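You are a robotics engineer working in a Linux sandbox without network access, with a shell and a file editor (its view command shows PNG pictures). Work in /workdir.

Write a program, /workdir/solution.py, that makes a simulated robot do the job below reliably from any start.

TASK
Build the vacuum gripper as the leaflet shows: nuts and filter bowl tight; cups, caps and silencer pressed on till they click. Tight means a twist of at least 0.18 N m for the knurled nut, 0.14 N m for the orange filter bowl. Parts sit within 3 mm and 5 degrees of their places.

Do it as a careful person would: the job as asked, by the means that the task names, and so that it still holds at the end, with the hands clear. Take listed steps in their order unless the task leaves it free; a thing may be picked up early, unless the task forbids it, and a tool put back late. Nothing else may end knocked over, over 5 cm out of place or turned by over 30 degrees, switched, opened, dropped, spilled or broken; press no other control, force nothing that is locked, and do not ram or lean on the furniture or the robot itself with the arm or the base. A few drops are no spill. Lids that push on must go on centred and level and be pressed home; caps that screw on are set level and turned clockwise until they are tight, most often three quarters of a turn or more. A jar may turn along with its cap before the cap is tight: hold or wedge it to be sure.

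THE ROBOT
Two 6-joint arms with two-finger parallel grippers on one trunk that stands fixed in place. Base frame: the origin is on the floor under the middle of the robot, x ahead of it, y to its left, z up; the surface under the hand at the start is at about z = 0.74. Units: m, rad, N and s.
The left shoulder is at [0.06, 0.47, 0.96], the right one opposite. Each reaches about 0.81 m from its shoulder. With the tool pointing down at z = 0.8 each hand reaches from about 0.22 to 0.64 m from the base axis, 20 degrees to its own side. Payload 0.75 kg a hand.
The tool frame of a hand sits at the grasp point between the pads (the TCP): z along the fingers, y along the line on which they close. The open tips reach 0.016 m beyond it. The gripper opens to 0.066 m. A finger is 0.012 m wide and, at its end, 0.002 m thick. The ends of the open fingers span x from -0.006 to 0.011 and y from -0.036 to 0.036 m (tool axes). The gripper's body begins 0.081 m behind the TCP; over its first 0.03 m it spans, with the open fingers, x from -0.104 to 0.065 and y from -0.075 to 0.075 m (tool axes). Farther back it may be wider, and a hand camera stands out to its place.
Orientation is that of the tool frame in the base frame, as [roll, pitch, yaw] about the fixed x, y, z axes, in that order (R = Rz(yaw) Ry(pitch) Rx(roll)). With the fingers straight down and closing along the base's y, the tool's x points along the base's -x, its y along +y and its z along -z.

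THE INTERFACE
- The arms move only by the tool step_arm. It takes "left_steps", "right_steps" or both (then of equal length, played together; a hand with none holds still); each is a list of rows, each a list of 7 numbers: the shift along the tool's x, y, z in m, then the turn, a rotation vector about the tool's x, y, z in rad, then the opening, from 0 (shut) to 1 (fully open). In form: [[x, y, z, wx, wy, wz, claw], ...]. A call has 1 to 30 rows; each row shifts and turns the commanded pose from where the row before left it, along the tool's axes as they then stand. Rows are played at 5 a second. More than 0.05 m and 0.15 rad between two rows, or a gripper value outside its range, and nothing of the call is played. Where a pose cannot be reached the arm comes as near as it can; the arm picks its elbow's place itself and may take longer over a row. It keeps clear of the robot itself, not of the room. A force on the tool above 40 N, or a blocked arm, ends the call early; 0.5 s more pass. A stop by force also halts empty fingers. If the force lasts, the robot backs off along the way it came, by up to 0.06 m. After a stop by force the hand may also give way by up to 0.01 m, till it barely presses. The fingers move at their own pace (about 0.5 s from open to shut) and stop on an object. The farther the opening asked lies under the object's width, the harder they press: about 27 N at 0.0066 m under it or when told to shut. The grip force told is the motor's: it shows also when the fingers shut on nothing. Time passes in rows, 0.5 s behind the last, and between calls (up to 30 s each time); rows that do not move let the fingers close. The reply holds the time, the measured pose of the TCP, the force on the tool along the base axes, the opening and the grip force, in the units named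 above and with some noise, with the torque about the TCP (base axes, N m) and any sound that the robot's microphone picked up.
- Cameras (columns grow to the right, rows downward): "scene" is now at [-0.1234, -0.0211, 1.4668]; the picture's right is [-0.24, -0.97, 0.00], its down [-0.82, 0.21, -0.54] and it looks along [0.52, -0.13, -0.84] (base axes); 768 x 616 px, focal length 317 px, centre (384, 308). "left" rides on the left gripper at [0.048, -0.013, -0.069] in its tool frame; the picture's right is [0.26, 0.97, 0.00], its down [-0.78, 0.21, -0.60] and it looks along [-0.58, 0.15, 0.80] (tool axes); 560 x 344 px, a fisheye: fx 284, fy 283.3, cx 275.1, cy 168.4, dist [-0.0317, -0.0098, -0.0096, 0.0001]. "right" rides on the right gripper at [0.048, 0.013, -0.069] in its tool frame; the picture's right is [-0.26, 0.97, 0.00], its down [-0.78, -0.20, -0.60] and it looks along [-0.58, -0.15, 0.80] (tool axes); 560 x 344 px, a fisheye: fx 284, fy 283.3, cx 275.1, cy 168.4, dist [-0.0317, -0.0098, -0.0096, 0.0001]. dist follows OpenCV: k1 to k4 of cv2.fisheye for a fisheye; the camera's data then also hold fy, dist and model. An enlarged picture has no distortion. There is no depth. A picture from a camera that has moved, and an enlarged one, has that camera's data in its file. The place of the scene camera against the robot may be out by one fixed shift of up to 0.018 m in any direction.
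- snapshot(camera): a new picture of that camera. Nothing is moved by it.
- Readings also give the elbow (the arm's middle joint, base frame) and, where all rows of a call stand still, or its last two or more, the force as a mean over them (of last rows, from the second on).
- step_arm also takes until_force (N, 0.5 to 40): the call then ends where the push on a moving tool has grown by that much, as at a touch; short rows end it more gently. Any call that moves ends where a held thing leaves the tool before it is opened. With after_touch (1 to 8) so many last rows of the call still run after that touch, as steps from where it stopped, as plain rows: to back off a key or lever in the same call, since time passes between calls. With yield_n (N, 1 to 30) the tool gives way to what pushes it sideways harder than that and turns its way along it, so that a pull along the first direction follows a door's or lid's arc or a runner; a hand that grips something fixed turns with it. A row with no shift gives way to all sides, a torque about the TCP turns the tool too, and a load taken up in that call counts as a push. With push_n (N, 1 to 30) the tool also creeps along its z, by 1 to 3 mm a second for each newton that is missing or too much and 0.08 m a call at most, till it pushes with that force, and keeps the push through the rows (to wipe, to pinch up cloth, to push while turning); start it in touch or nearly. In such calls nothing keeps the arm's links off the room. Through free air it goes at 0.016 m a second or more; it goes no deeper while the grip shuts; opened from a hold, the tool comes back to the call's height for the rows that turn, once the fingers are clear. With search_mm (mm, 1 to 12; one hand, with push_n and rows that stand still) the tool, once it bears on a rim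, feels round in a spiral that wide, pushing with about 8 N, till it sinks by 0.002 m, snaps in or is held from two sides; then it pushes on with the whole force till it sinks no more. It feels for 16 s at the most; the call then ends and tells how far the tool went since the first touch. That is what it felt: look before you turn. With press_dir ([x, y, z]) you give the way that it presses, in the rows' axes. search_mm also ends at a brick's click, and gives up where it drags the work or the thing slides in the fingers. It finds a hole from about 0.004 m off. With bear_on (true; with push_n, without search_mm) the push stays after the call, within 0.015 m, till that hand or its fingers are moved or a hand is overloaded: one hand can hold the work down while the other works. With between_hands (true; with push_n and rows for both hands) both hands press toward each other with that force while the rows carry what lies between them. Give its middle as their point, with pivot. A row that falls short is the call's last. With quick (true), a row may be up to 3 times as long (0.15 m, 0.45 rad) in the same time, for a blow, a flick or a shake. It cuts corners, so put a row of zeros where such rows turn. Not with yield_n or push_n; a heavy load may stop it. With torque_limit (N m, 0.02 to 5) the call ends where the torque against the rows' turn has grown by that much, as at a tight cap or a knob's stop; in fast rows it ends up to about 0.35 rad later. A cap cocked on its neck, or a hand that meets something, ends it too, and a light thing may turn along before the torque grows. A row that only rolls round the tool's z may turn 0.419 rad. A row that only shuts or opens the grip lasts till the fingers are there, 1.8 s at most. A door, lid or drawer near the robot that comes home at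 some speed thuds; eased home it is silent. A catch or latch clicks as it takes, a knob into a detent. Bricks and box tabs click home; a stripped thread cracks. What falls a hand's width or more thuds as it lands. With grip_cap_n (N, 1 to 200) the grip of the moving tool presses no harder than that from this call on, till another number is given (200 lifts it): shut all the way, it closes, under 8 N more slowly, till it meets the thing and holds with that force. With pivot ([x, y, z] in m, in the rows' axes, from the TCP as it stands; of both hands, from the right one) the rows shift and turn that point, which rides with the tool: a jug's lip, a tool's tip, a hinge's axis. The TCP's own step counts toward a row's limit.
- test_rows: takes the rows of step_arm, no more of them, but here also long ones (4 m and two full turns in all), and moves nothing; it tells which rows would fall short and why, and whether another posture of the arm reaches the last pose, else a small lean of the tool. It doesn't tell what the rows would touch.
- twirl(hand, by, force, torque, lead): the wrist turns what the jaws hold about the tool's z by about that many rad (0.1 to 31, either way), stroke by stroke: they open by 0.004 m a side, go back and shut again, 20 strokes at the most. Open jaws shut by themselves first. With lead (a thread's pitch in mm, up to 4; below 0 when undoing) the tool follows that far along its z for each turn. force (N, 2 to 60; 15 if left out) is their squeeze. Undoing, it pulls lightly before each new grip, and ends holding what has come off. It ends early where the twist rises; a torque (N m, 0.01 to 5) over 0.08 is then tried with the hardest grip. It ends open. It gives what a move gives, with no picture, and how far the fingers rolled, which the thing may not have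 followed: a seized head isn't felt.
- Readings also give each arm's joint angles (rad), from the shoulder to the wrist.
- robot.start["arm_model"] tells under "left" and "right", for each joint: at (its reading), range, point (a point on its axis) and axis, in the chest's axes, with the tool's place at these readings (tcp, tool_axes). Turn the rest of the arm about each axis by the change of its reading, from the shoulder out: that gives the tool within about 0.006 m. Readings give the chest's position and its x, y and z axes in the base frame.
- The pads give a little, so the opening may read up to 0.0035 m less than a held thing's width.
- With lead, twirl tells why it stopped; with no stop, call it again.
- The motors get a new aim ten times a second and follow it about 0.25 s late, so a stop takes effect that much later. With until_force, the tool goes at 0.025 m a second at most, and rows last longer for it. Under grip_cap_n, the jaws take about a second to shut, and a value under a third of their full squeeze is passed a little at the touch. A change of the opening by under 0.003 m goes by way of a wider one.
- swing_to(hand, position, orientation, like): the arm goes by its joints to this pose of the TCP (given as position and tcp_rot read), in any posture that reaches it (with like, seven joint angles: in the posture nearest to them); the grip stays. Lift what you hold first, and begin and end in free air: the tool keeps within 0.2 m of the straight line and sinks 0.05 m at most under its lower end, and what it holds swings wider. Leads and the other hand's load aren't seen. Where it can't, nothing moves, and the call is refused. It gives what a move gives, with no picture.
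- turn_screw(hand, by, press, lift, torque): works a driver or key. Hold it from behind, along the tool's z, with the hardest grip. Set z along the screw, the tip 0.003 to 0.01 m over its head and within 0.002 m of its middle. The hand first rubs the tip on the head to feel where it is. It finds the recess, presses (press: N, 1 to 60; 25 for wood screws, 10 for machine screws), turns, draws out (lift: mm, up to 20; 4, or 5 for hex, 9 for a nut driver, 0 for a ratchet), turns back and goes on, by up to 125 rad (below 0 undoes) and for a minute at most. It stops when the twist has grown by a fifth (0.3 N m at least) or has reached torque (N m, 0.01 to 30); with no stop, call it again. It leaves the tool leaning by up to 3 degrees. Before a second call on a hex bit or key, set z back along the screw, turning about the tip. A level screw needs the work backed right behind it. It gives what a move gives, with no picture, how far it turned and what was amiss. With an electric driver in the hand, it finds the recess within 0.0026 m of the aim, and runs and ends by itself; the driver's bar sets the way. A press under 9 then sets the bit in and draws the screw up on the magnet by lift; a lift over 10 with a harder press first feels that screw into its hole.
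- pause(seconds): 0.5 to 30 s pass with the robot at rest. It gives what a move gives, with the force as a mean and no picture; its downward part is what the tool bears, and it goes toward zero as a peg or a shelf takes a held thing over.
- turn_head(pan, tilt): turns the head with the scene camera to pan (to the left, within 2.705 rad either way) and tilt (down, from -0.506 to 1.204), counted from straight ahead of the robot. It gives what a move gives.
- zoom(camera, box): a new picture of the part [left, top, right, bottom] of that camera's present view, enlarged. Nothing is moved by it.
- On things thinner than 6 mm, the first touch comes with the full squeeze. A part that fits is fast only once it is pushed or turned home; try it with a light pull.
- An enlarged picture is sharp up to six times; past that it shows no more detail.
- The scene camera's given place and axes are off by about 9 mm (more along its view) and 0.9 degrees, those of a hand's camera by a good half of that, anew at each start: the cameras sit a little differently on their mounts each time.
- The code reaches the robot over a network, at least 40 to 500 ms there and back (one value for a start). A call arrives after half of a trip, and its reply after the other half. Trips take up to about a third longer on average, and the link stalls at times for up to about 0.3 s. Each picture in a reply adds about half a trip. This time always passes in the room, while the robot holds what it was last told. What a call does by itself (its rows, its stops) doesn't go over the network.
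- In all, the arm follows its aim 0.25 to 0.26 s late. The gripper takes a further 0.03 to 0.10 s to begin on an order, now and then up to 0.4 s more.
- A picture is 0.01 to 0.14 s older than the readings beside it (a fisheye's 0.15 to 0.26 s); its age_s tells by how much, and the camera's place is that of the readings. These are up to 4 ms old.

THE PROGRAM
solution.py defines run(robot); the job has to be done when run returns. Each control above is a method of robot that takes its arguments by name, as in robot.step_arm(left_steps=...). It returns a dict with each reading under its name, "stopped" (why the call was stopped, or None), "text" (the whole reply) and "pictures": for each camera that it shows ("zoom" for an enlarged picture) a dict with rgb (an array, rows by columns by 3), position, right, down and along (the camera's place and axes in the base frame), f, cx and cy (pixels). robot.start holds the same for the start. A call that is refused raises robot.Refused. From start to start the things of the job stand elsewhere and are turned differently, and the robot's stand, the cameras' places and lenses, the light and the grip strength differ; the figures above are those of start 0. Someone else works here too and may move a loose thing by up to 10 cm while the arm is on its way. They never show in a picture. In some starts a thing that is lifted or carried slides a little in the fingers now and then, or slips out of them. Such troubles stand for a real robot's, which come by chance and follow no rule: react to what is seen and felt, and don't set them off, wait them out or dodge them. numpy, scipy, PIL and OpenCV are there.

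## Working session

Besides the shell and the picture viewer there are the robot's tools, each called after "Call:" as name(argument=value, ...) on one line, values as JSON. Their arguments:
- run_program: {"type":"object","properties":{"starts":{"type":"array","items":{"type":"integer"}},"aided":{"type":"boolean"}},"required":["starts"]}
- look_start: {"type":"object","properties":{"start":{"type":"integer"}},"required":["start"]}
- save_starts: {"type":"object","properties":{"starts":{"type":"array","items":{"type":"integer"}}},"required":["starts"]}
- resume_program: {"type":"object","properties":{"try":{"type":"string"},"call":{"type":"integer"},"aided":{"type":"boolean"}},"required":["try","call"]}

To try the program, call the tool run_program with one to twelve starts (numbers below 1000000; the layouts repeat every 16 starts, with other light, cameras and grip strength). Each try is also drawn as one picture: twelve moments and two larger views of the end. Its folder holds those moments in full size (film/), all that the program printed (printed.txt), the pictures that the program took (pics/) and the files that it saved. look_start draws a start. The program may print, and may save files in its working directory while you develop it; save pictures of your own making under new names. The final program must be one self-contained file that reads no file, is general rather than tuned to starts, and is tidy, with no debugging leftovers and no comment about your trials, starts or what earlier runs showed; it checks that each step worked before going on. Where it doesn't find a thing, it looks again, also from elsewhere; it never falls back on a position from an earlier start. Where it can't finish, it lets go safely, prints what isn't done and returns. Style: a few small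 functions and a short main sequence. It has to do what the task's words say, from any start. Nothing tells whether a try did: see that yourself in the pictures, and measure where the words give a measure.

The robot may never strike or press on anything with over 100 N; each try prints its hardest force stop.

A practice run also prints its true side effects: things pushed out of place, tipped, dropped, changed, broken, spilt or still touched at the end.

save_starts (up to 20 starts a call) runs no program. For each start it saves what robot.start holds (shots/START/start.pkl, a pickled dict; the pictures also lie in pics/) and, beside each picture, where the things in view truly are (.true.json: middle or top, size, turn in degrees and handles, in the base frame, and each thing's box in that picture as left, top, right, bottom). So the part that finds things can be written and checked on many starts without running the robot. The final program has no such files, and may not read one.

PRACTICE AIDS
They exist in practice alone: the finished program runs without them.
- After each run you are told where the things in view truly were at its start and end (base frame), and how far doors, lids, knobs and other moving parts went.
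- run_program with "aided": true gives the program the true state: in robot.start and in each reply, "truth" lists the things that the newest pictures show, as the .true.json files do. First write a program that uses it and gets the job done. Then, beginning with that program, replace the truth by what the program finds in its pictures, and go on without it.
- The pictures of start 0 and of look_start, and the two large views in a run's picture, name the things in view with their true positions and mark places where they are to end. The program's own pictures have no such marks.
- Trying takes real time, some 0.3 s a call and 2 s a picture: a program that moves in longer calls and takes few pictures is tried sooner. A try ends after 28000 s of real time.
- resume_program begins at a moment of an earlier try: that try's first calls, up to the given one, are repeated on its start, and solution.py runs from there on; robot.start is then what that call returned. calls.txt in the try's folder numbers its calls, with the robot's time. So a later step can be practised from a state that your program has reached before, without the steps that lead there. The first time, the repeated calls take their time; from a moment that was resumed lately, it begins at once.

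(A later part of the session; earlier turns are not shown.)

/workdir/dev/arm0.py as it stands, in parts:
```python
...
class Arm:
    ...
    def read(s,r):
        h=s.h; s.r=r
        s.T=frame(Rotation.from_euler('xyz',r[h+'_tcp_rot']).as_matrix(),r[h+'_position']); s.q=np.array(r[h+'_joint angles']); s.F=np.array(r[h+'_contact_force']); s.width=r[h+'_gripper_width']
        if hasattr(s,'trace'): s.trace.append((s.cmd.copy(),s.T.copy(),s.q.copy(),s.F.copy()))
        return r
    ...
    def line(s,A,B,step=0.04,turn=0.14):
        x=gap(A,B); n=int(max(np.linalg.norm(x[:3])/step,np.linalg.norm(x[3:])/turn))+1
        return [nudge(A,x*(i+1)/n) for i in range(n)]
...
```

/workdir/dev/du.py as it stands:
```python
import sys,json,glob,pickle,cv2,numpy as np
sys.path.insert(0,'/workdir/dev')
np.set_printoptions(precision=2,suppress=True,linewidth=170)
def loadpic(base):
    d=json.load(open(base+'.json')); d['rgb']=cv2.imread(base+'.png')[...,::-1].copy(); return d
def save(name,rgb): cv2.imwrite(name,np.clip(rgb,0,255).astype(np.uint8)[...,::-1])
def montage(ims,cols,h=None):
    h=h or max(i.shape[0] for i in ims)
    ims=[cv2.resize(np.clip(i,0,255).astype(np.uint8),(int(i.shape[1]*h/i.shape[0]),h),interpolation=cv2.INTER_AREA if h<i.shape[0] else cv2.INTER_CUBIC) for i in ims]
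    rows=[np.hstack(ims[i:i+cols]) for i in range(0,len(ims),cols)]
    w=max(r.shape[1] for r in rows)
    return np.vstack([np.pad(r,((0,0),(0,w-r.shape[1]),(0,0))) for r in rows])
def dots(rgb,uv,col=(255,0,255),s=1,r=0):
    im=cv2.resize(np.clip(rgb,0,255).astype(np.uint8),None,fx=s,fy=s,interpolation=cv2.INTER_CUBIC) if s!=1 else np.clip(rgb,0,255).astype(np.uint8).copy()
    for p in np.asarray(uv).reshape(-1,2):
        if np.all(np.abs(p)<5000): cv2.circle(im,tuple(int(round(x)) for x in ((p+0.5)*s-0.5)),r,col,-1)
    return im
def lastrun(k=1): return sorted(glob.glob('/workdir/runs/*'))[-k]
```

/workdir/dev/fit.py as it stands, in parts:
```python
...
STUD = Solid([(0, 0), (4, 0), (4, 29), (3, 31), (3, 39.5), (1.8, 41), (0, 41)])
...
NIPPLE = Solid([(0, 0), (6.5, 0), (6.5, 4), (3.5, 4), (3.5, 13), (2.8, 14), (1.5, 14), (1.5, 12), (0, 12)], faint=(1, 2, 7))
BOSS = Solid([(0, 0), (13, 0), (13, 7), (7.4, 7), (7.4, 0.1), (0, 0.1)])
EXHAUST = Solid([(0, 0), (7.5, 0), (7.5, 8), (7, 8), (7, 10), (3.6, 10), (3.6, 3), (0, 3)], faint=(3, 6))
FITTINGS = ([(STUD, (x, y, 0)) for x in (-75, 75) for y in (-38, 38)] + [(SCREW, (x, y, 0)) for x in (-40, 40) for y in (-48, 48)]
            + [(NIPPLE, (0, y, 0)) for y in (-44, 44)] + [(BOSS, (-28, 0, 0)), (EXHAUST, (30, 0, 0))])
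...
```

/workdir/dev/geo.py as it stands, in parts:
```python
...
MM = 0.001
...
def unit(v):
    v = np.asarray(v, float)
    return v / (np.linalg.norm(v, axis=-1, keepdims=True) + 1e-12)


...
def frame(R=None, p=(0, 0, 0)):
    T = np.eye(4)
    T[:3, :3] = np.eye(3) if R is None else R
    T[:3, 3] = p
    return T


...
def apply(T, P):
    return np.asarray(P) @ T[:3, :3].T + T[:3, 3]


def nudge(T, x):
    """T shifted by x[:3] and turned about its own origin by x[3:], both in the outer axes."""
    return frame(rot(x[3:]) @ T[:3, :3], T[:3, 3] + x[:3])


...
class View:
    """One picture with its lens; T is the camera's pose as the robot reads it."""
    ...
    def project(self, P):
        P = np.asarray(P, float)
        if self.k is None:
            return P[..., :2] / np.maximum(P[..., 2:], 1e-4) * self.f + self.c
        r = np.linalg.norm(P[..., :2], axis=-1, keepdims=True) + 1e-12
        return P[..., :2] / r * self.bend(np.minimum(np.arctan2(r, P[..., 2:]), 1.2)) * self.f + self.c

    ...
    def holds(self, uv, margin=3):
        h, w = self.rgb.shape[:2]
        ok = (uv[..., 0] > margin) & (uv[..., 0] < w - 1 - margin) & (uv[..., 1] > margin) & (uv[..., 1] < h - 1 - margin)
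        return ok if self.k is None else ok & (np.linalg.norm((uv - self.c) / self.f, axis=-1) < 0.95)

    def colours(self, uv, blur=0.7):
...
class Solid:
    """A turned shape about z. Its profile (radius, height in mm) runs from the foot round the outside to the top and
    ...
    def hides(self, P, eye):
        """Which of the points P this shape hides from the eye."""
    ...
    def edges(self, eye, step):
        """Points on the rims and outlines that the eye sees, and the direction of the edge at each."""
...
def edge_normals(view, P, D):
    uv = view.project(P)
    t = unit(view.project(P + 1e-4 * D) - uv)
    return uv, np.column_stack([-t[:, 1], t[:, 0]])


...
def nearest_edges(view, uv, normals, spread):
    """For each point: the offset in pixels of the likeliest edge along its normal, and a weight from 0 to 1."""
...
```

```bash
cd /workdir; d=$(ls -d runs/* | tail -1); cat $d/log.txt
```

```text
left 0 [0.38 0.04 0.86] [14.57  6.04 -1.2 ] [ 0.51 -2.54 -2.25] 0.62
left 1 [0.39 0.04 0.97] [13.72  6.56 -1.05] [ 1.04 -3.23 -1.73] 0.72
left 2 [0.41 0.22 0.87] [14.12  7.97  1.46] [ 2.26 -2.88 -2.58] 0.66
left 3 [0.42 0.24 0.97] [16.34  5.37  0.49] [ 2.15 -3.01 -1.81] 0.73
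left 4 [0.4  0.22 0.93] [15.58  8.06 -0.57] [ 2.21 -3.13 -2.29] 0.71
left 5 [0.41 0.1  0.88] [7.   1.86 1.62] [ 1.09 -0.92 -3.96] 0.63
left 6 [0.44 0.18 0.99] [12.39  5.32 -0.87] [ 2.01 -3.46 -1.57] 0.59
left 7 [0.5  0.09 0.89] [15.14  5.61  1.78] [ 2.44 -4.06 -1.56] 0.69
left 8 [0.36 0.16 0.94] [16.41  8.88 -1.46] [ 2.24 -3.24 -1.91] 0.7
left 9 [0.35 0.12 0.97] [16.42  9.07 -2.09] [ 1.12 -2.95 -2.29] 0.71
left 10 [0.32 0.17 0.97] [16.18  6.43 -0.88] [ 1.02 -2.85 -2.31] 0.71
left 11 [0.4  0.1  0.93] [14.69  5.69  0.78] [ 1.16 -2.62 -2.3 ] 0.74
left 12 [0.44 0.11 0.94] [17.87  5.99  1.51] [ 1.48 -2.92 -2.36] 0.68
left 13 [0.3  0.06 0.89] [12.3   7.53  2.34] [ 0.09  0.36 -5.12] 0.71
left 14 [0.41 0.17 0.93] [15.77  5.36  1.3 ] [ 1.66 -2.82 -2.19] 0.72
left 15 [0.37 0.15 0.93] [12.18  6.87 -0.84] [ 1.4  -3.05 -2.84] 0.72
left 16 [0.48 0.03 0.85] [18.02  5.05  1.26] [ 1.68 -3.58 -2.14] 0.61
left 17 [0.47 0.04 0.83] [10.82  5.25  0.28] [ 1.12 -2.29 -2.87] 0.52
left 18 [0.48 0.   0.84] [10.85  2.89 -1.61] [ 1.52 -3.81 -1.5 ] 0.58
left 19 [ 0.46 -0.01  0.83] [10.08  6.69 -2.02] [ 0.32 -2.82 -3.26] 0.62
left 20 [0.5  0.05 0.83] [13.57  6.18 -1.48] [ 1.83 -3.71 -2.5 ] 0.49
left 21 [0.51 0.05 0.85] [15.64  6.73 -1.25] [ 1.63 -2.84 -2.29] 0.53
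left 22 [ 0.46 -0.01  0.84] [ 7.86  2.35 -1.3 ] [ 0.47 -2.37 -2.4 ] 0.53
left 23 [0.5  0.04 0.84] [13.5   6.49 -0.46] [ 0.87 -3.   -2.98] 0.47
left 24 [0.49 0.02 0.83] [13.    5.81 -1.14] [ 1.43 -3.62 -2.29] 0.56
left 25 [0.47 0.03 0.83] [ 9.7   5.45 -0.37] [ 0.59 -2.18 -3.81] 0.57
right 0 [ 0.47 -0.15  0.95] [16.24 14.42 -6.83] [-2.46 -2.03  1.24] 0.51
right 1 [ 0.37 -0.14  0.91] [28.8  12.48 -2.45] [-2.59 -0.81  0.61] 0.58
right 2 [ 0.43 -0.08  0.89] [26.98 13.35 -3.77] [-3.04 -0.56  1.  ] 0.62
right 3 [ 0.41 -0.04  0.88] [26.18  8.31 -6.76] [-2.51 -0.34  1.46] 0.59
right 4 [ 0.35 -0.05  0.9 ] [23.64 14.1  -6.34] [-2.42 -0.57  1.28] 0.55
right 5 [ 0.4  -0.11  0.88] [27.97 13.18 -1.83] [-3.47 -0.21  0.47] 0.61
right 6 [ 0.31 -0.02  0.94] [27.27 14.25 -4.  ] [-2.67 -0.86  0.89] 0.76
right 7 [ 0.36 -0.09  0.98] [22.89 13.77 -6.2 ] [-2.42 -0.59  1.07] 0.72
right 8 [ 0.32 -0.06  0.96] [25.71 13.6  -5.96] [-2.32 -0.8   1.41] 0.71
right 9 [ 0.45 -0.22  0.88] [21.42 14.89 -2.08] [-2.13 -0.17  1.54] 0.5
right 10 [ 0.44 -0.1   0.87] [20.18 15.75 -3.47] [-1.93 -0.66  1.64] 0.67
right 11 [ 0.33 -0.18  0.88] [36.99 20.08 17.56] [-6.03  3.32  1.01] 0.39
right 12 [ 0.36 -0.18  0.87] [21.5  14.59 -3.93] [-1.88 -0.09  1.63] 0.66
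right 13 [ 0.39 -0.15  0.93] [23.25 15.15 -5.88] [-2.32 -0.55  1.39] 0.73
right 14 [ 0.31 -0.2   0.91] [24.52 15.14 -3.32] [-2.06 -0.22  1.44] 0.74
right 15 [ 0.44 -0.08  0.88] [21.34 16.09 -3.53] [-2.16 -0.61  1.55] 0.71
right 16 [ 0.47 -0.04  0.84] [23.66 13.62 -6.5 ] [-2.41 -1.44  1.28] 0.56
right 17 [ 0.47 -0.03  0.85] [23.74 13.12 -6.24] [-2.24 -1.13  1.53] 0.62
right 18 [ 0.48 -0.04  0.84] [21.86 14.21 -4.75] [-2.24 -0.64  1.64] 0.62
right 19 [ 0.48 -0.04  0.83] [20.78 13.43 -5.  ] [-1.8  -0.66  1.8 ] 0.58
right 20 [ 0.48 -0.04  0.84] [21.59 12.6  -6.19] [-1.92 -1.01  1.86] 0.57
right 21 [ 0.46 -0.03  0.83] [23.15 13.46 -6.56] [-2.16 -1.22  1.54] 0.58
right 22 [ 0.47 -0.04  0.85] [26.45 10.09 -5.46] [-2.78 -0.4   1.12] 0.48
right 23 [ 0.49 -0.03  0.84] [20.8  13.24 -5.89] [-2.23 -1.38  1.39] 0.55
right 24 [ 0.45 -0.01  0.83] [22.92 13.53 -5.76] [-2.32 -0.87  1.37] 0.6
right 25 [ 0.46 -0.04  0.83] [20.91 13.59 -4.  ] [-1.82 -0.47  1.97] 0.62
```

```bash
cd /workdir; cat > /tmp/m.py <<'EOF'
import sys,time; sys.path.insert(0,'/workdir/dev')
from du import *
from fit import *
D=pickle.load(open('/workdir/runs/005_start13/D.pkl','rb'))
ims=[]
for rec in D['views']:
    for z in rec['zooms']:
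        z=View(z); T=rec['Tc']; ims.append(z.rgb)
print(len(ims))
save('/tmp/a.png',montage(ims[:30],6,280))
save('/tmp/b.png',montage([f[3]['rgb'] for f in D['fingers']],4,400))
EOF
python3 /tmp/m.py
```

```text
60
```

View /tmp/a.png

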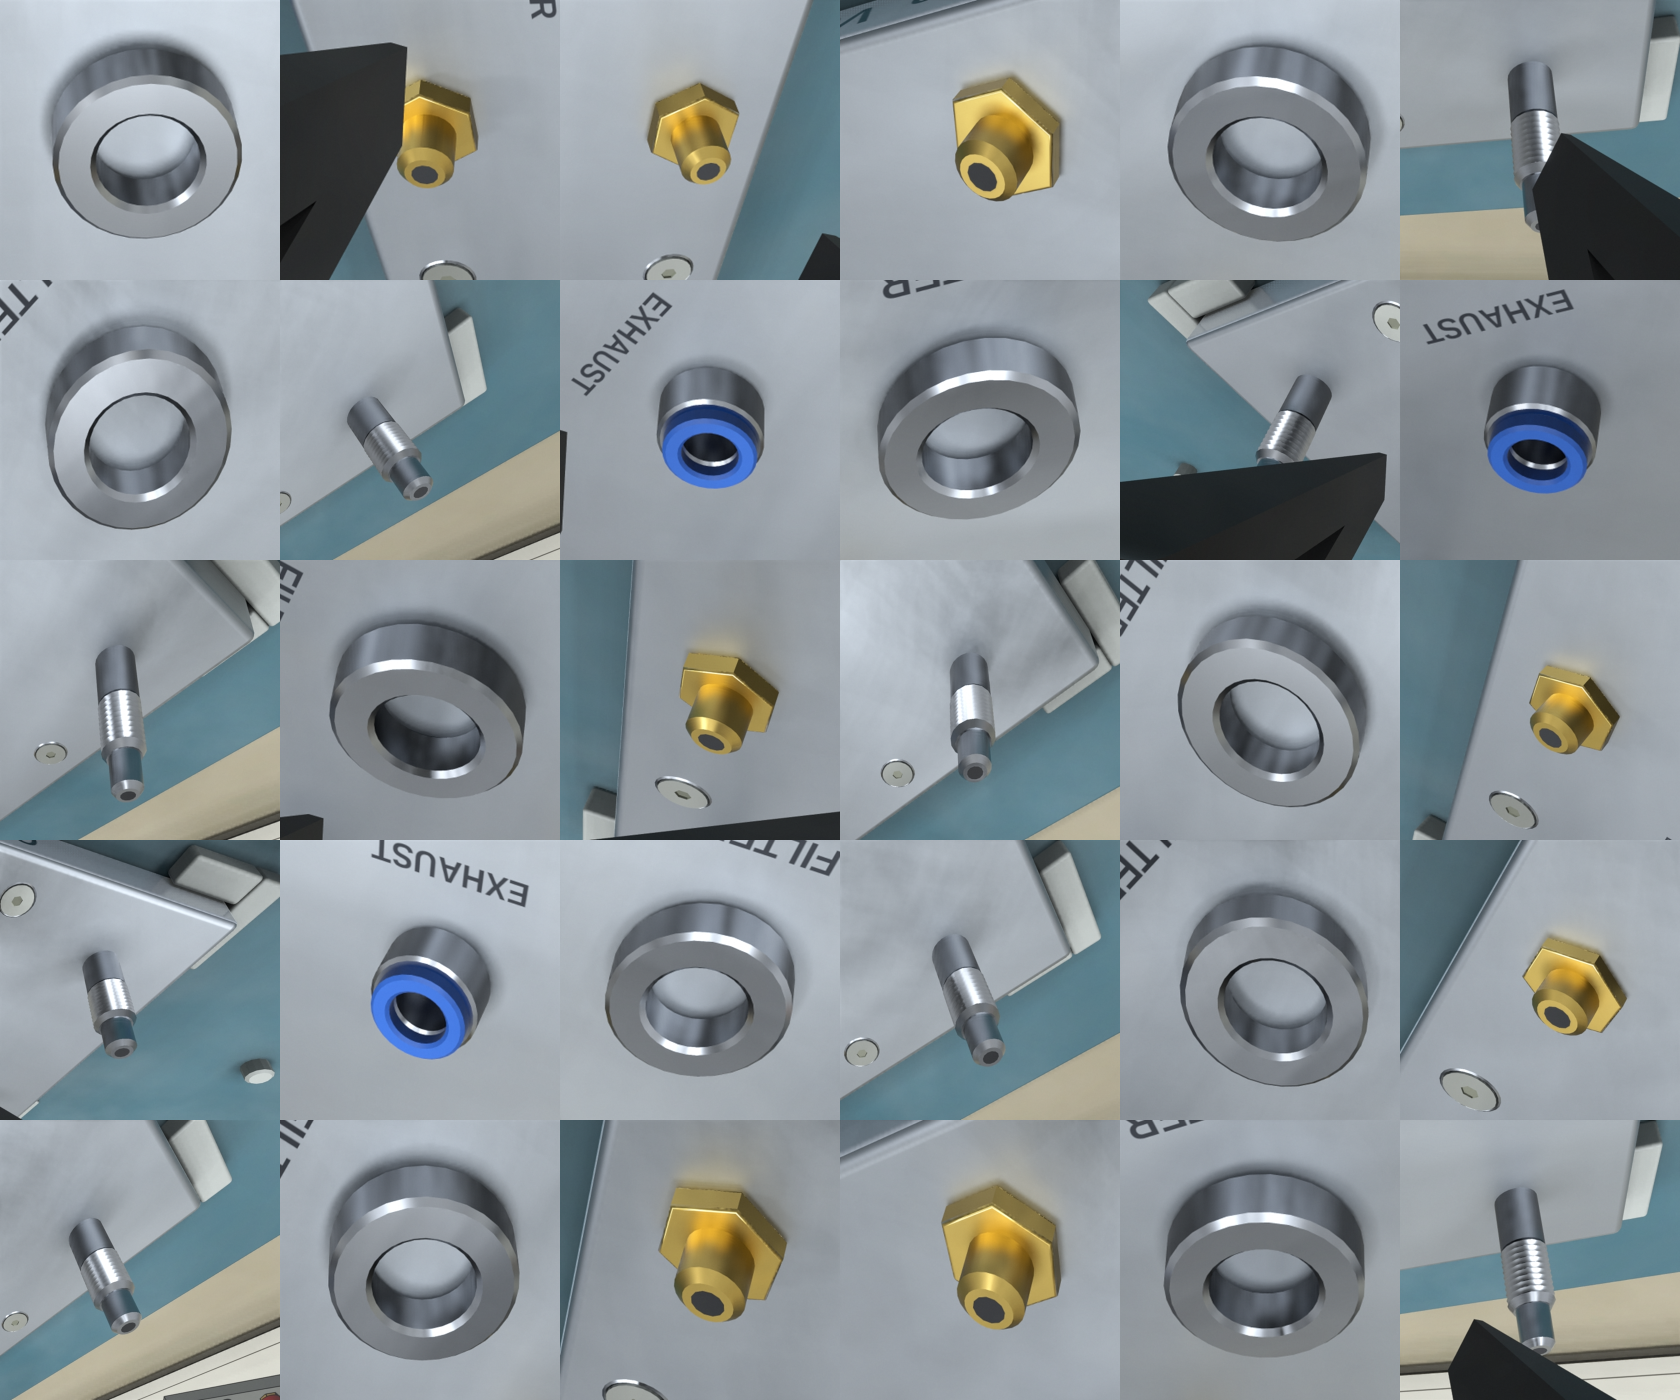

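View /tmp/b.png

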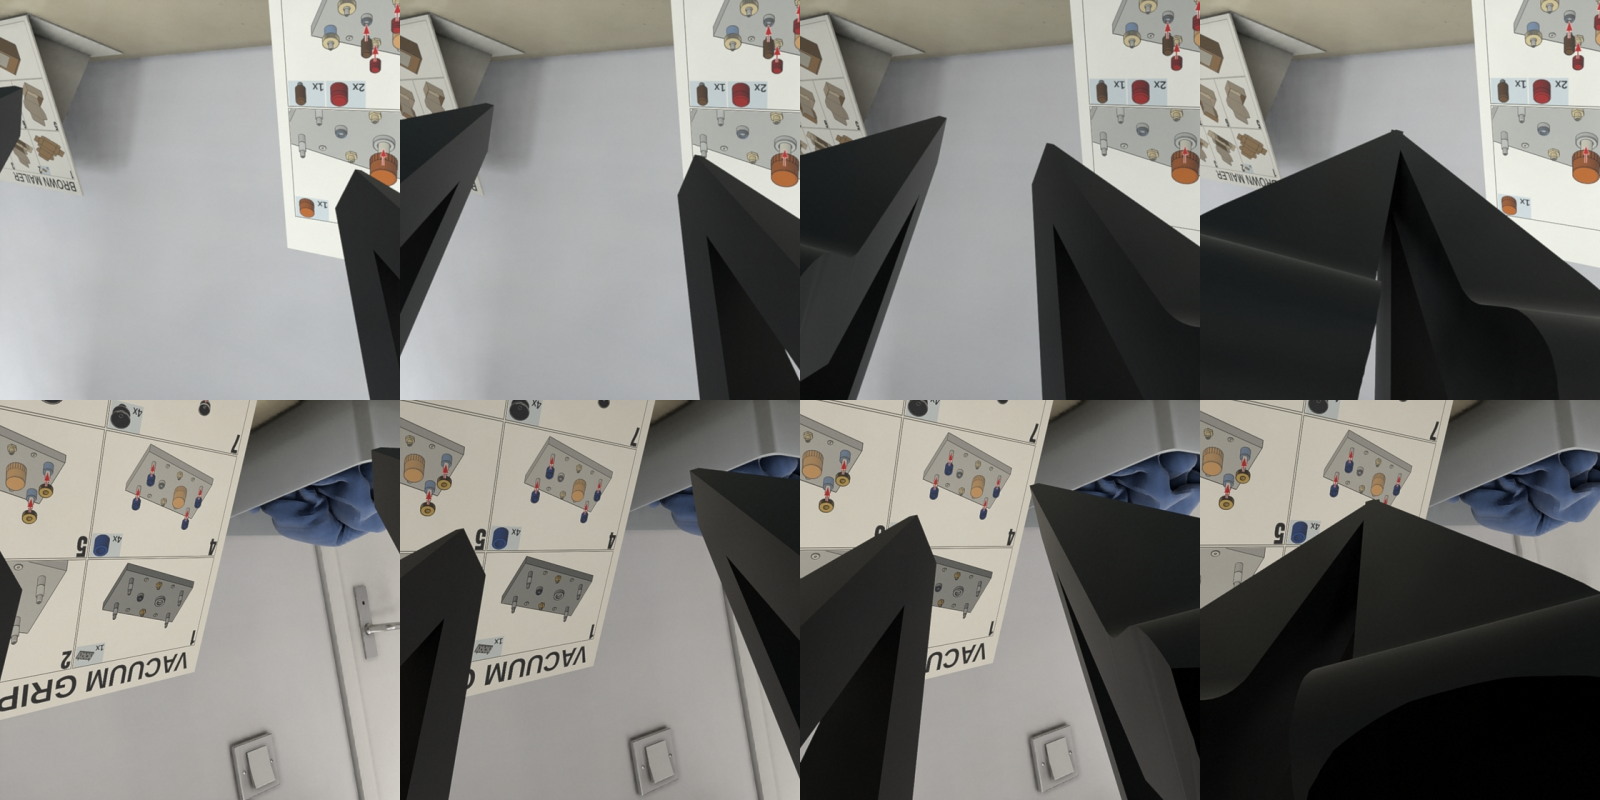

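```bash
cd /workdir; cat > dev/ba.py <<'EOF'
# bundle adjustment of turned shapes: tagged edge points so that profiles can be varied
from du import *
from fit import *
from scipy.optimize import least_squares
def tagged(solid,eye,step):
    tags=[]
    for i,(r,z) in enumerate(solid.profile):
        if r>0 and i not in solid.faint:
            for t in np.linspace(0,2*np.pi,max(12,int(2*np.pi*r/step)),endpoint=False): tags.append((i,i,0,t,0))
    for i,((r0,z0),(r1,z1)) in enumerate(zip(solid.profile,solid.profile[1:])):
        if z1-z0>=1.5*MM:
            n=max(2,int(np.hypot(r1-r0,z1-z0)/step))
            for sg in (-1,1):
                for k in range(n): tags.append((i,i+1,(k+.5)/n,0,sg))
    tags=np.array(tags); P,D,ok=tagpts(solid.profile,tags,eye)
    return tags[ok&~solid.hides(P,eye)]
def tagpts(prof,tags,eye):
    a=prof[tags[:,0].astype(int)]; b=prof[tags[:,1].astype(int)]; s=tags[:,2:3]; rz=a+s*(b-a); sil=tags[:,4]!=0
    rho,phi=np.hypot(eye[0],eye[1]),np.arctan2(eye[1],eye[0])
    cos=(a[:,0]+(b[:,0]-a[:,0])*(eye[2]-a[:,1])/np.where(sil,b[:,1]-a[:,1],1))/rho
    t=np.where(sil,phi+tags[:,4]*np.arccos(np.clip(cos,-1,1)),tags[:,3])
    P=np.column_stack([rz[:,0]*np.cos(t),rz[:,0]*np.sin(t),rz[:,1]])
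    d=b-a
    D=np.where(sil[:,None],unit(np.column_stack([d[:,0]*np.cos(t),d[:,0]*np.sin(t),d[:,1]])),np.column_stack([-np.sin(t),np.cos(t),0*t]))
    return P,D,~sil|(np.abs(cos)<1)
def rzmap(items,rmax,z0,z1,res=0.1):
    R,Z=np.meshgrid(np.arange(0.5,rmax,res),np.arange(z1,z0,-res)); acc=np.zeros(R.shape); cnt=np.zeros(R.shape)
    t=np.linspace(0,2*np.pi,48,endpoint=False)
    P=np.stack([R[...,None]*np.cos(t),R[...,None]*np.sin(t),Z[...,None]+0*t],-1).reshape(-1,3)*MM
    D=np.tile(np.column_stack([-np.sin(t),np.cos(t),0*t]),(R.size,1))
    for v,T in items:
        uv,n=edge_normals(v,apply(T,P),D@T[:3,:3].T); tg=np.column_stack([n[:,1],-n[:,0]])
        g=np.linalg.norm(v.colours(uv+.5*n)-v.colours(uv-.5*n),axis=1)-np.linalg.norm(v.colours(uv+.5*tg)-v.colours(uv-.5*tg),axis=1)*2
        h=v.holds(uv); acc+=(np.tanh(np.maximum(g,0)/12)*h).reshape(*R.shape,-1).sum(2); cnt+=h.reshape(*R.shape,-1).sum(2)
    m=acc/np.maximum(cnt,1); im=cv2.resize(np.clip(m/m.max(),0,1)*255,None,fx=200*res/10*1,fy=200*res/10*1,interpolation=cv2.INTER_LINEAR).astype(np.uint8); im=cv2.applyColorMap(im,cv2.COLORMAP_INFERNO)[...,::-1].copy()
    from scipy.ndimage import maximum_filter
    pk=np.argwhere((m==maximum_filter(m,7))&(m>0.25*m.max()))
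    return im,sorted([(round(float(R[i,j]),1),round(float(Z[i,j]),1),round(float(m[i,j]),2)) for i,j in pk],key=lambda t:-t[2])[:14]
EOF
cat > /tmp/m.py <<'EOF'
import sys,time; sys.path.insert(0,'/workdir/dev')
from ba import *
D=pickle.load(open('/workdir/runs/005_start13/D.pkl','rb'))
items={}
for rec in D['views']:
    if not rec['zooms']: continue
    for z in rec['zooms']:
        z=View(z); T=rec['Tc']
        s,p=min(FITTINGS,key=lambda f:np.linalg.norm(z.project(apply(T,np.array(f[1])*MM+f[0].middle))-280))
        items.setdefault(id(s),[]).append((z,T@frame(None,np.array(p)*MM)))
ims=[]
for n,s in (('stud',STUD),('nip',NIPPLE),('boss',BOSS),('exh',EXHAUST)):
    im,pk=rzmap(items[id(s)][:12],s.radius*1000+2,-2,s.high*1000+3); print(n,len(items[id(s)]),pk); ims.append(np.pad(im,((920-im.shape[0],0),(0,10),(0,0))))
save('/tmp/a.png',np.hstack(ims))
EOF
python3 /tmp/m.py
```

```text
stud 19 [(2.0, 40.3, 0.22), (2.6, 39.8, 0.2), (3.7, 13.4, 0.2), (5.0, 14.6, 0.19), (3.4, 12.6, 0.18), (3.0, 12.9, 0.17), (1.5, 10.7, 0.17), (2.7, 38.5, 0.16), (2.3, 38.2, 0.16), (2.8, 12.0, 0.16), (0.6, 9.6, 0.16), (4.6, 0.1, 0.16), (4.1, -0.9, 0.16), (3.6, -1.5, 0.16)]
nip 16 [(2.4, 13.2, 0.38), (1.6, 13.2, 0.28), (3.9, 11.3, 0.27), (7.1, 3.7, 0.24), (0.5, 15.5, 0.17), (0.5, 14.5, 0.16), (8.3, 5.4, 0.16), (8.3, 0.9, 0.16), (5.6, 2.3, 0.15), (4.7, 1.6, 0.15), (1.2, 14.9, 0.13), (7.8, 2.0, 0.13), (4.3, 0.5, 0.13), (3.4, 0.4, 0.13)]
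boss 17 [(12.9, 7.8, 0.34), (7.6, 6.6, 0.34), (13.7, 6.8, 0.32), (8.2, 7.9, 0.3), (5.4, 2.8, 0.21), (6.8, 0.7, 0.21), (14.1, 0.6, 0.21), (7.1, 0.3, 0.2), (7.5, -0.3, 0.2), (13.6, -0.4, 0.18), (14.5, 1.7, 0.17), (13.6, -1.3, 0.17), (4.4, 3.7, 0.15), (8.2, -1.9, 0.15)]
exh 8 [(7.8, 8.1, 0.37), (4.5, 11.0, 0.35), (6.8, 10.9, 0.32), (7.2, 10.3, 0.31), (3.8, 9.8, 0.31), (7.9, 9.3, 0.31), (3.7, 8.9, 0.31), (4.0, 10.5, 0.29), (7.5, 6.7, 0.27), (5.2, 12.3, 0.24), (8.4, 7.8, 0.24), (6.0, 12.3, 0.23), (6.5, 6.3, 0.23), (0.5, 12.5, 0.22)]
```

View /tmp/a.png

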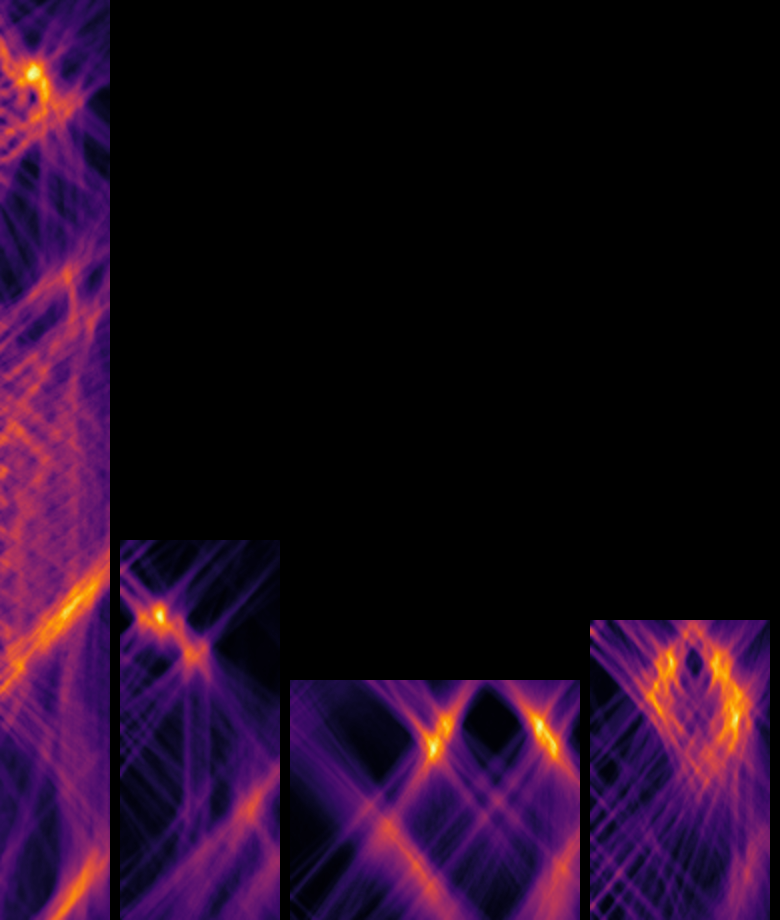

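```bash
cd /workdir; cat > dev/ba_plate.py <<'EOF'
import sys,time; sys.path.insert(0,'/workdir/dev')
from ba import *
import scipy.sparse as sp
D=pickle.load(open('/workdir/runs/005_start13/D.pkl','rb'))
g=dict(sx=75,sy=38,cx=40,cy=48,ny=44,bx=-28,ex=30,px=99.5,py=59.5,pz=-0.5,
 s_r=4,s_z1=14,s_rt=4.1,s_z2=28.5,s_z3=30,s_r2=3,s_z4=39,s_r3=2.0,s_h=40.3,s_r4=1.4,
 c_r=4.7,c_z=0.3,n_r=3.9,n_z=11.3,n_r2=2.4,n_h=13.1,n_r3=1.6,
 b_r=13.7,b_z=6.8,b_r2=12.9,b_h=7.9,b_r3=8.3,b_r4=7.5,b_z2=6.7,
 e_r=7.9,e_z=8.1,e_r1=7.0,e_z1=9,e_z2=10.4,e_r2=6.6,e_h=11,e_r3=4.5)
keys=list(g); g0=np.array([g[k] for k in keys],float)
def profs(x):
    G=type('G',(),dict(zip(keys,x)))
    stud=([(0,0),(G.s_r,0),(G.s_r,G.s_z1),(G.s_rt,G.s_z1),(G.s_rt,G.s_z2),(G.s_r2,G.s_z3),(G.s_r2,G.s_z4),(G.s_r3,G.s_h),(G.s_r4,G.s_h),(0,G.s_h)],(2,))
    screw=([(0,0),(G.c_r,0),(G.c_r,G.c_z),(0,G.c_z)],(1,))
    nip=([(0,0),(6.5,0),(6.5,1),(6.5,2),(6.5,3),(6.5,4),(G.n_r,4),(G.n_r,G.n_z),(G.n_r2,G.n_h),(G.n_r3,G.n_h),(0,G.n_h)],(1,2,3,4,5,6))
    boss=([(0,0),(G.b_r,0),(G.b_r,G.b_z),(G.b_r2,G.b_h),(G.b_r3,G.b_h),(G.b_r4,G.b_z2),(G.b_r4,0.1),(0,0.1)],())
    exh=([(0,0),(G.e_r,0),(G.e_r,G.e_z),(G.e_r1,G.e_z1),(G.e_r1,G.e_z2),(G.e_r2,G.e_h),(G.e_r3,G.e_h),(3.7,9.5),(3.7,3),(0,3)],(7,8))
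    F=[(0,(a*G.sx,b*G.sy,0)) for a in (-1,1) for b in (-1,1)]+[(1,(a*G.cx,b*G.cy,0)) for a in (-1,1) for b in (-1,1)]+[(2,(0,b*G.ny,0)) for b in (-1,1)]+[(3,(G.bx,0,0)),(4,(G.ex,0,0))]
    return [stud,screw,nip,boss,exh],F,G
S=np.linspace(0.03,0.97,30)[:,None]
def outline(G):
    c=np.array([(-1,-1,1),(1,-1,1),(1,1,1),(-1,1,1),(-1,-1,1)])*[G.px,G.py,G.pz]*MM
    return np.vstack([a+S*(b-a) for a,b in zip(c,c[1:])]),np.vstack([np.tile(unit(b-a),(30,1)) for a,b in zip(c,c[1:])])
recs=[r for r in D['views'] if r['zooms'] and r['share']>0.45]
V=[[View(r['pic'])]+[View(z) for z in r['zooms']] for r in recs]; Ts=[r['Tc'] for r in recs]
x=g0.copy(); fixed=[keys.index('sx')]
shift=np.zeros(2)
for it,spread in enumerate([5,4,3,2,2,1.5,1.5,1,1]):
    pr,F,G=profs(x); sol=[Solid(*p) for p in pr]
    H=np.zeros((len(x)+2+6*len(V),)*2); b=np.zeros(len(H)); res=[]
    for k,(views,T) in enumerate(zip(V,Ts)):
        eye=inv(T)[:3,3]
        tags=[tagged(sol[s],eye-np.array(p)*MM,0.0007) for s,p in F]
        def pts(x):
            pr,F,G=profs(x); o=[tagpts(np.array(pr[s][0])*MM,t,eye-np.array(p)*MM) for (s,p),t in zip(F,tags)]
            a,d=outline(G)
            return apply(T,np.vstack([q[0]+np.array(p)*MM for q,(s,p) in zip(o,F)]+[a])),np.vstack([q[1] for q in o]+[d])@T[:3,:3].T
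        P,Dd=pts(x); dP=np.stack([(pts(x+0.01*e)[0]-P)/0.01 for e in np.eye(len(x))],-1)
        for j,v in enumerate(views):
            uv,n=edge_normals(v,P,Dd); use=v.holds(uv,8)
            use&=np.minimum(v.colours(uv+3*n).max(1),v.colours(uv-3*n).max(1))>48
            sp_=spread if j else max(1,spread/3)
            off,sure=nearest_edges(v,uv[use],n[use],sp_)
            sl=np.column_stack([((v.project(P[use]+e)-uv[use])*n[use]).sum(1) for e in 1e-5*np.eye(3)])/1e-5
            J=np.hstack([np.einsum('pi,pij->pj',sl,dP[use]),n[use]*(j==0),sl,np.cross(P[use]-T[:3,3],sl)])
            w=sure/(1+(off/sp_)**2)**2*(1 if j==0 else 0.3)
            idx=np.r_[np.arange(len(x)+2),len(x)+2+6*k+np.arange(6)]
            H[np.ix_(idx,idx)]+=J.T@(J*w[:,None]); b[idx]+=J.T@(w*off); res.append((j>0,np.median(np.abs(off[sure>.5])) if (sure>.5).any() else 0))
    H[np.arange(len(x)+2),np.arange(len(x)+2)]+=3; H[fixed,fixed]+=1e9
    d=np.linalg.solve(H,b)*1.3; x+=d[:len(x)]; shift+=d[len(x):len(x)+2]
    for views in V: views[0].c=views[0].c+d[len(x):len(x)+2]
    Ts=[nudge(T,d[len(x)+2+6*k:][:6]) for k,T in enumerate(Ts)]
    print(it,np.mean([r for z,r in res if z]),np.mean([r for z,r in res if not z]),shift)
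print({k:round(float(v),2) for k,v in zip(keys,x)})
pr,F,G=profs(x); sol=[Solid(*p) for p in pr]; ims={}
for views,T in zip(V,Ts):
    eye=inv(T)[:3,3]
    for z in views[1:]:
        s,p=min(F,key=lambda f:np.linalg.norm(z.project(apply(T,np.array(f[1])*MM+sol[f[0]].middle))-280))
        P,_=sol[s].edges(eye-np.array(p)*MM,0.0006); ims.setdefault(s,[]).append(dots(z.rgb,z.project(apply(T,P+np.array(p)*MM)),(255,0,0)))
save('/tmp/a.png',montage([ims[0][7],ims[0][10],ims[2][1],ims[3][1],ims[4][2],ims[0][12]],3))
EOF
python3 dev/ba_plate.py
```

```text
0 3.5321422544628147 0.669766363594681 [-0.09  0.22]
1 2.5498406611693403 0.5689029757864773 [-0.14  0.28]
2 1.9595871476754838 0.5263812944642268 [-0.17  0.32]
3 1.3796563546027756 0.49732207792112604 [-0.16  0.33]
4 1.2702110180320838 0.465394359792117 [-0.16  0.36]
5 1.0541460375675038 0.443594728782773 [-0.15  0.37]
6 0.951215530457921 0.42226174017414453 [-0.14  0.38]
7 0.7173172390825736 0.4032335250172764 [-0.13  0.37]
8 0.672651652227311 0.39161395002156496 [-0.13  0.37]
{'sx': 75.0, 'sy': 38.0, 'cx': 39.39, 'cy': 47.67, 'ny': 44.0, 'bx': -27.97, 'ex': 30.05, 'px': 99.23, 'py': 59.11, 'pz': -1.34, 's_r': 4.84, 's_z1': 14.06, 's_rt': 4.91, 's_z2': 27.57, 's_z3': 29.27, 's_r2': 3.48, 's_z4': 37.87, 's_r3': 1.6, 's_h': 39.55, 's_r4': 1.6, 'c_r': 4.76, 'c_z': 0.15, 'n_r': 4.2, 'n_z': 10.8, 'n_r2': 1.88, 'n_h': 12.47, 'n_r3': 1.88, 'b_r': 13.5, 'b_z': 6.56, 'b_r2': 12.69, 'b_h': 7.4, 'b_r3': 8.26, 'b_r4': 7.45, 'b_z2': 6.55, 'e_r': 7.86, 'e_z': 8.13, 'e_r1': 7.01, 'e_z1': 7.27, 'e_z2': 9.95, 'e_r2': 7.01, 'e_h': 9.95, 'e_r3': 4.27}
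```

View /tmp/a.png

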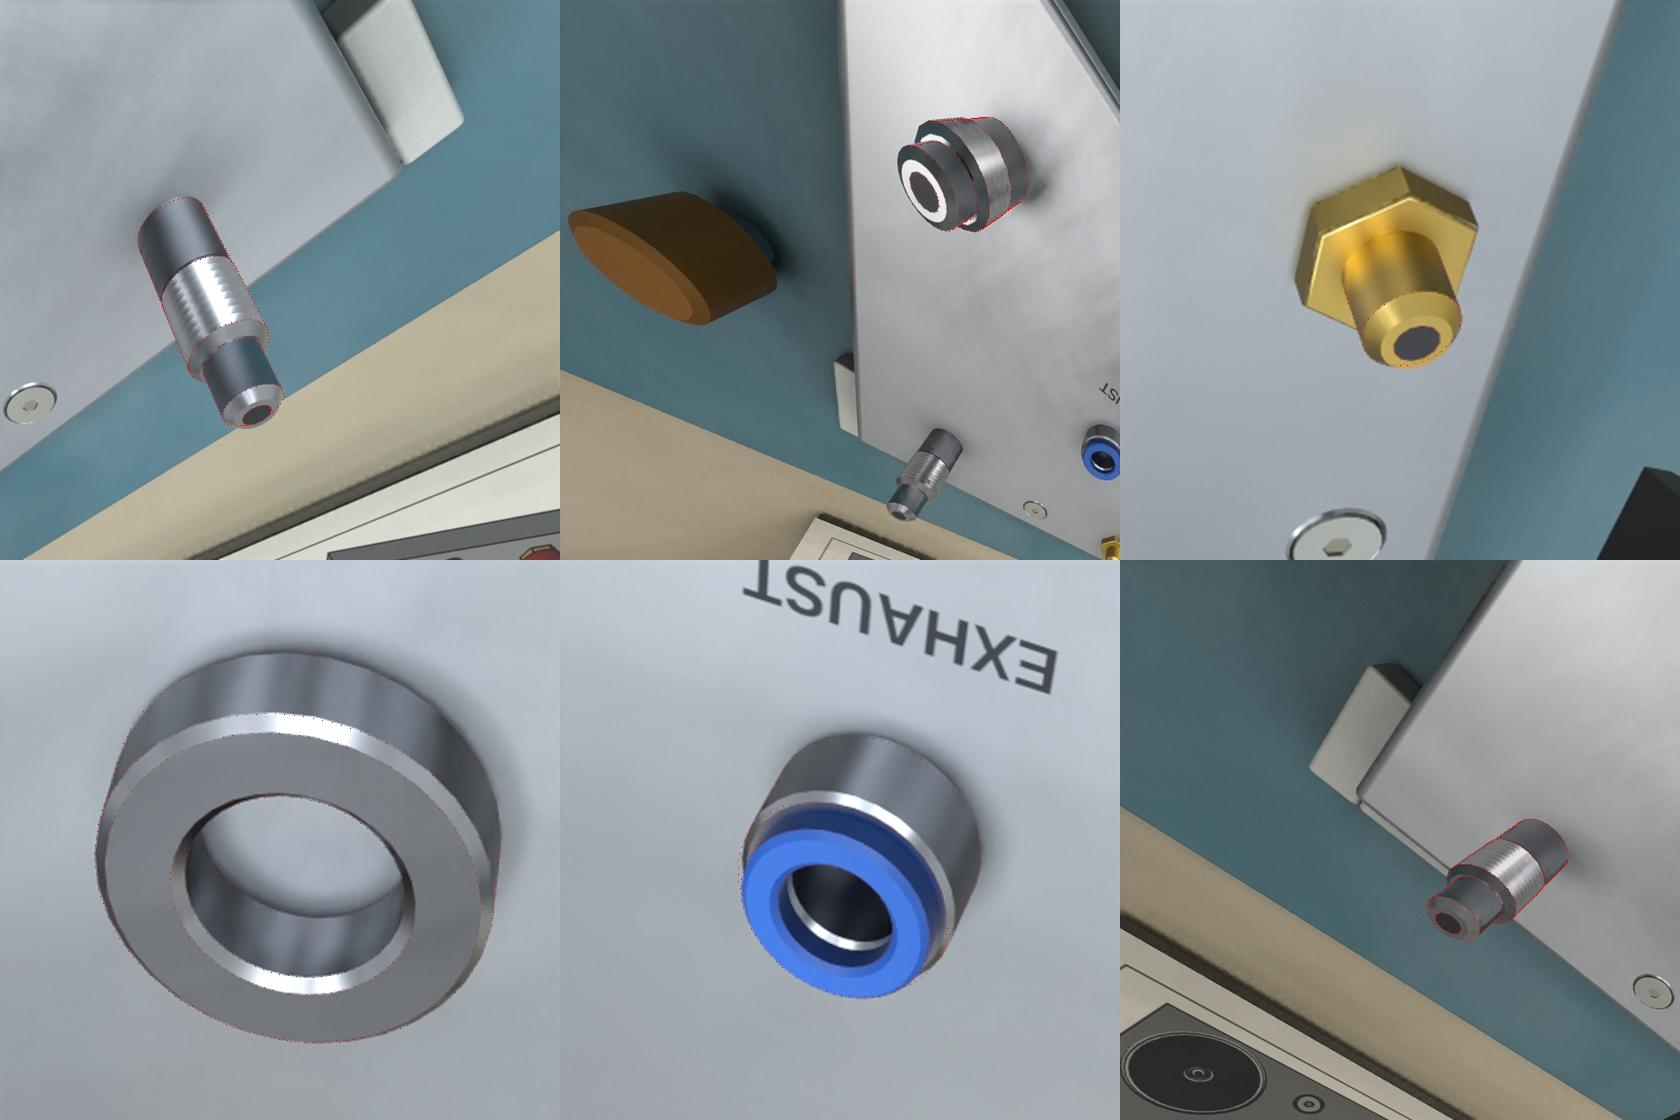

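```bash
cd /workdir; python3 - <<'EOF'
s=open('dev/ba_plate.py').read()
a=s.index("g=dict("); b=s.index("keys=list")
s=s[:a]+"""g=dict(sx=75,sy=38,cx0=-39.4,cy0=-47.7,cx1=-39.4,cy1=47.7,cx2=39.4,cy2=-47.7,cx3=39.4,cy3=47.7,ny=44,bx=-28,ex=30,px=99.3,py=59.2,pz=-1,
 s_r=4.85,s_z1=14.1,s_rt=4.95,s_z2=27.6,s_z3=29.2,s_r2=3.5,s_z4=38,s_r3=2.4,s_h=39.55,s_r4=1.6,
 c_r=4.76,c_z=0.15,n_r=4.2,n_z=10.8,n_r2=2.9,n_h=12.5,n_r3=1.88,
 b_r=13.5,b_z=6.56,b_r2=12.7,b_h=7.4,b_r3=8.26,b_r4=7.45,b_z2=6.55,
 e_r=7.9,e_z=7.0,e_r1=7.1,e_z1=7.7,e_z2=10.0,e_r2=6.5,e_h=10.6,e_r3=4.3)
"""+s[b:]
s=s.replace("[(1,(a*G.cx,b*G.cy,0)) for a in (-1,1) for b in (-1,1)]","[(1,(getattr(G,f'cx{i}'),getattr(G,f'cy{i}'),0)) for i in range(4)]")
s=s.replace("[5,4,3,2,2,1.5,1.5,1,1]","[5,4,3,2,2,2,1.5,1.5,1.5,1,1,1,1]").replace("d=np.linalg.solve(H,b)*1.3;","H[np.arange(len(x)),np.arange(len(x))]+=1e4*(it<3); d=np.linalg.solve(H,b)*1.3;")
s+="\npickle.dump(Ts,open('/tmp/Ts.pkl','wb'))\n"
open('dev/ba_plate.py','w').write(s)
EOF
python3 dev/ba_plate.py | tail -2
```

```text
12 0.4768786921355058 0.4020735652651638 [-0.13  0.36]
{'sx': 75.0, 'sy': 38.0, 'cx0': -39.26, 'cy0': -47.51, 'cx1': -38.94, 'cy1': 48.05, 'cx2': 39.64, 'cy2': -47.41, 'cx3': 39.22, 'cy3': 48.22, 'ny': 44.0, 'bx': -27.97, 'ex': 30.02, 'px': 99.25, 'py': 59.07, 'pz': -1.41, 's_r': 4.83, 's_z1': 14.01, 's_rt': 4.95, 's_z2': 27.52, 's_z3': 29.28, 's_r2': 3.51, 's_z4': 37.8, 's_r3': 2.43, 's_h': 39.42, 's_r4': 1.61, 'c_r': 4.74, 'c_z': -0.61, 'n_r': 4.21, 'n_z': 10.8, 'n_r2': 3.01, 'n_h': 12.34, 'n_r3': 1.86, 'b_r': 13.49, 'b_z': 6.5, 'b_r2': 12.69, 'b_h': 7.34, 'b_r3': 8.26, 'b_r4': 7.44, 'b_z2': 6.49, 'e_r': 8.01, 'e_z': 6.77, 'e_r1': 7.01, 'e_z1': 7.18, 'e_z2': 9.84, 'e_r2': 7.01, 'e_h': 9.84, 'e_r3': 4.27}
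```

```bash
cd /workdir; cat > /tmp/m.py <<'EOF'
import sys,time; sys.path.insert(0,'/workdir/dev')
from ba import *
D=pickle.load(open('/workdir/runs/005_start13/D.pkl','rb'))
recs=[r for r in D['views'] if r['zooms'] and r['share']>0.45]; Ts=pickle.load(open('/tmp/Ts.pkl','rb'))
ims=[]
for rec,T in zip(recs,Ts):
    for z in rec['zooms']:
        z=View(z)
        for a in (-1,1):
            for b in (-1,1):
                p=np.array([a*39.5,b*48,0])*MM
                if z.holds(z.project(apply(T,p)),45):
                    g=np.arange(-7,7,0.05)*MM; X,Y=np.meshgrid(g,-g); im=z.colours(z.project(apply(T,np.dstack([X,Y,0*X])+p)))
                    e=unit(inv(T)[:3,3]-p); im=np.ascontiguousarray(im); cv2.circle(im,(140,140),100,(255,0,0),1); cv2.line(im,(140,140),(int(140+60*e[0]),int(140-60*e[1])),(255,0,0)); cv2.putText(im,f'{a},{b}',(2,20),0,.7,(255,0,0)); ims.append(im)
print(len(ims)); save('/tmp/a.png',montage(ims[:18],6,240))
EOF
python3 /tmp/m.py
```

```text
9
```

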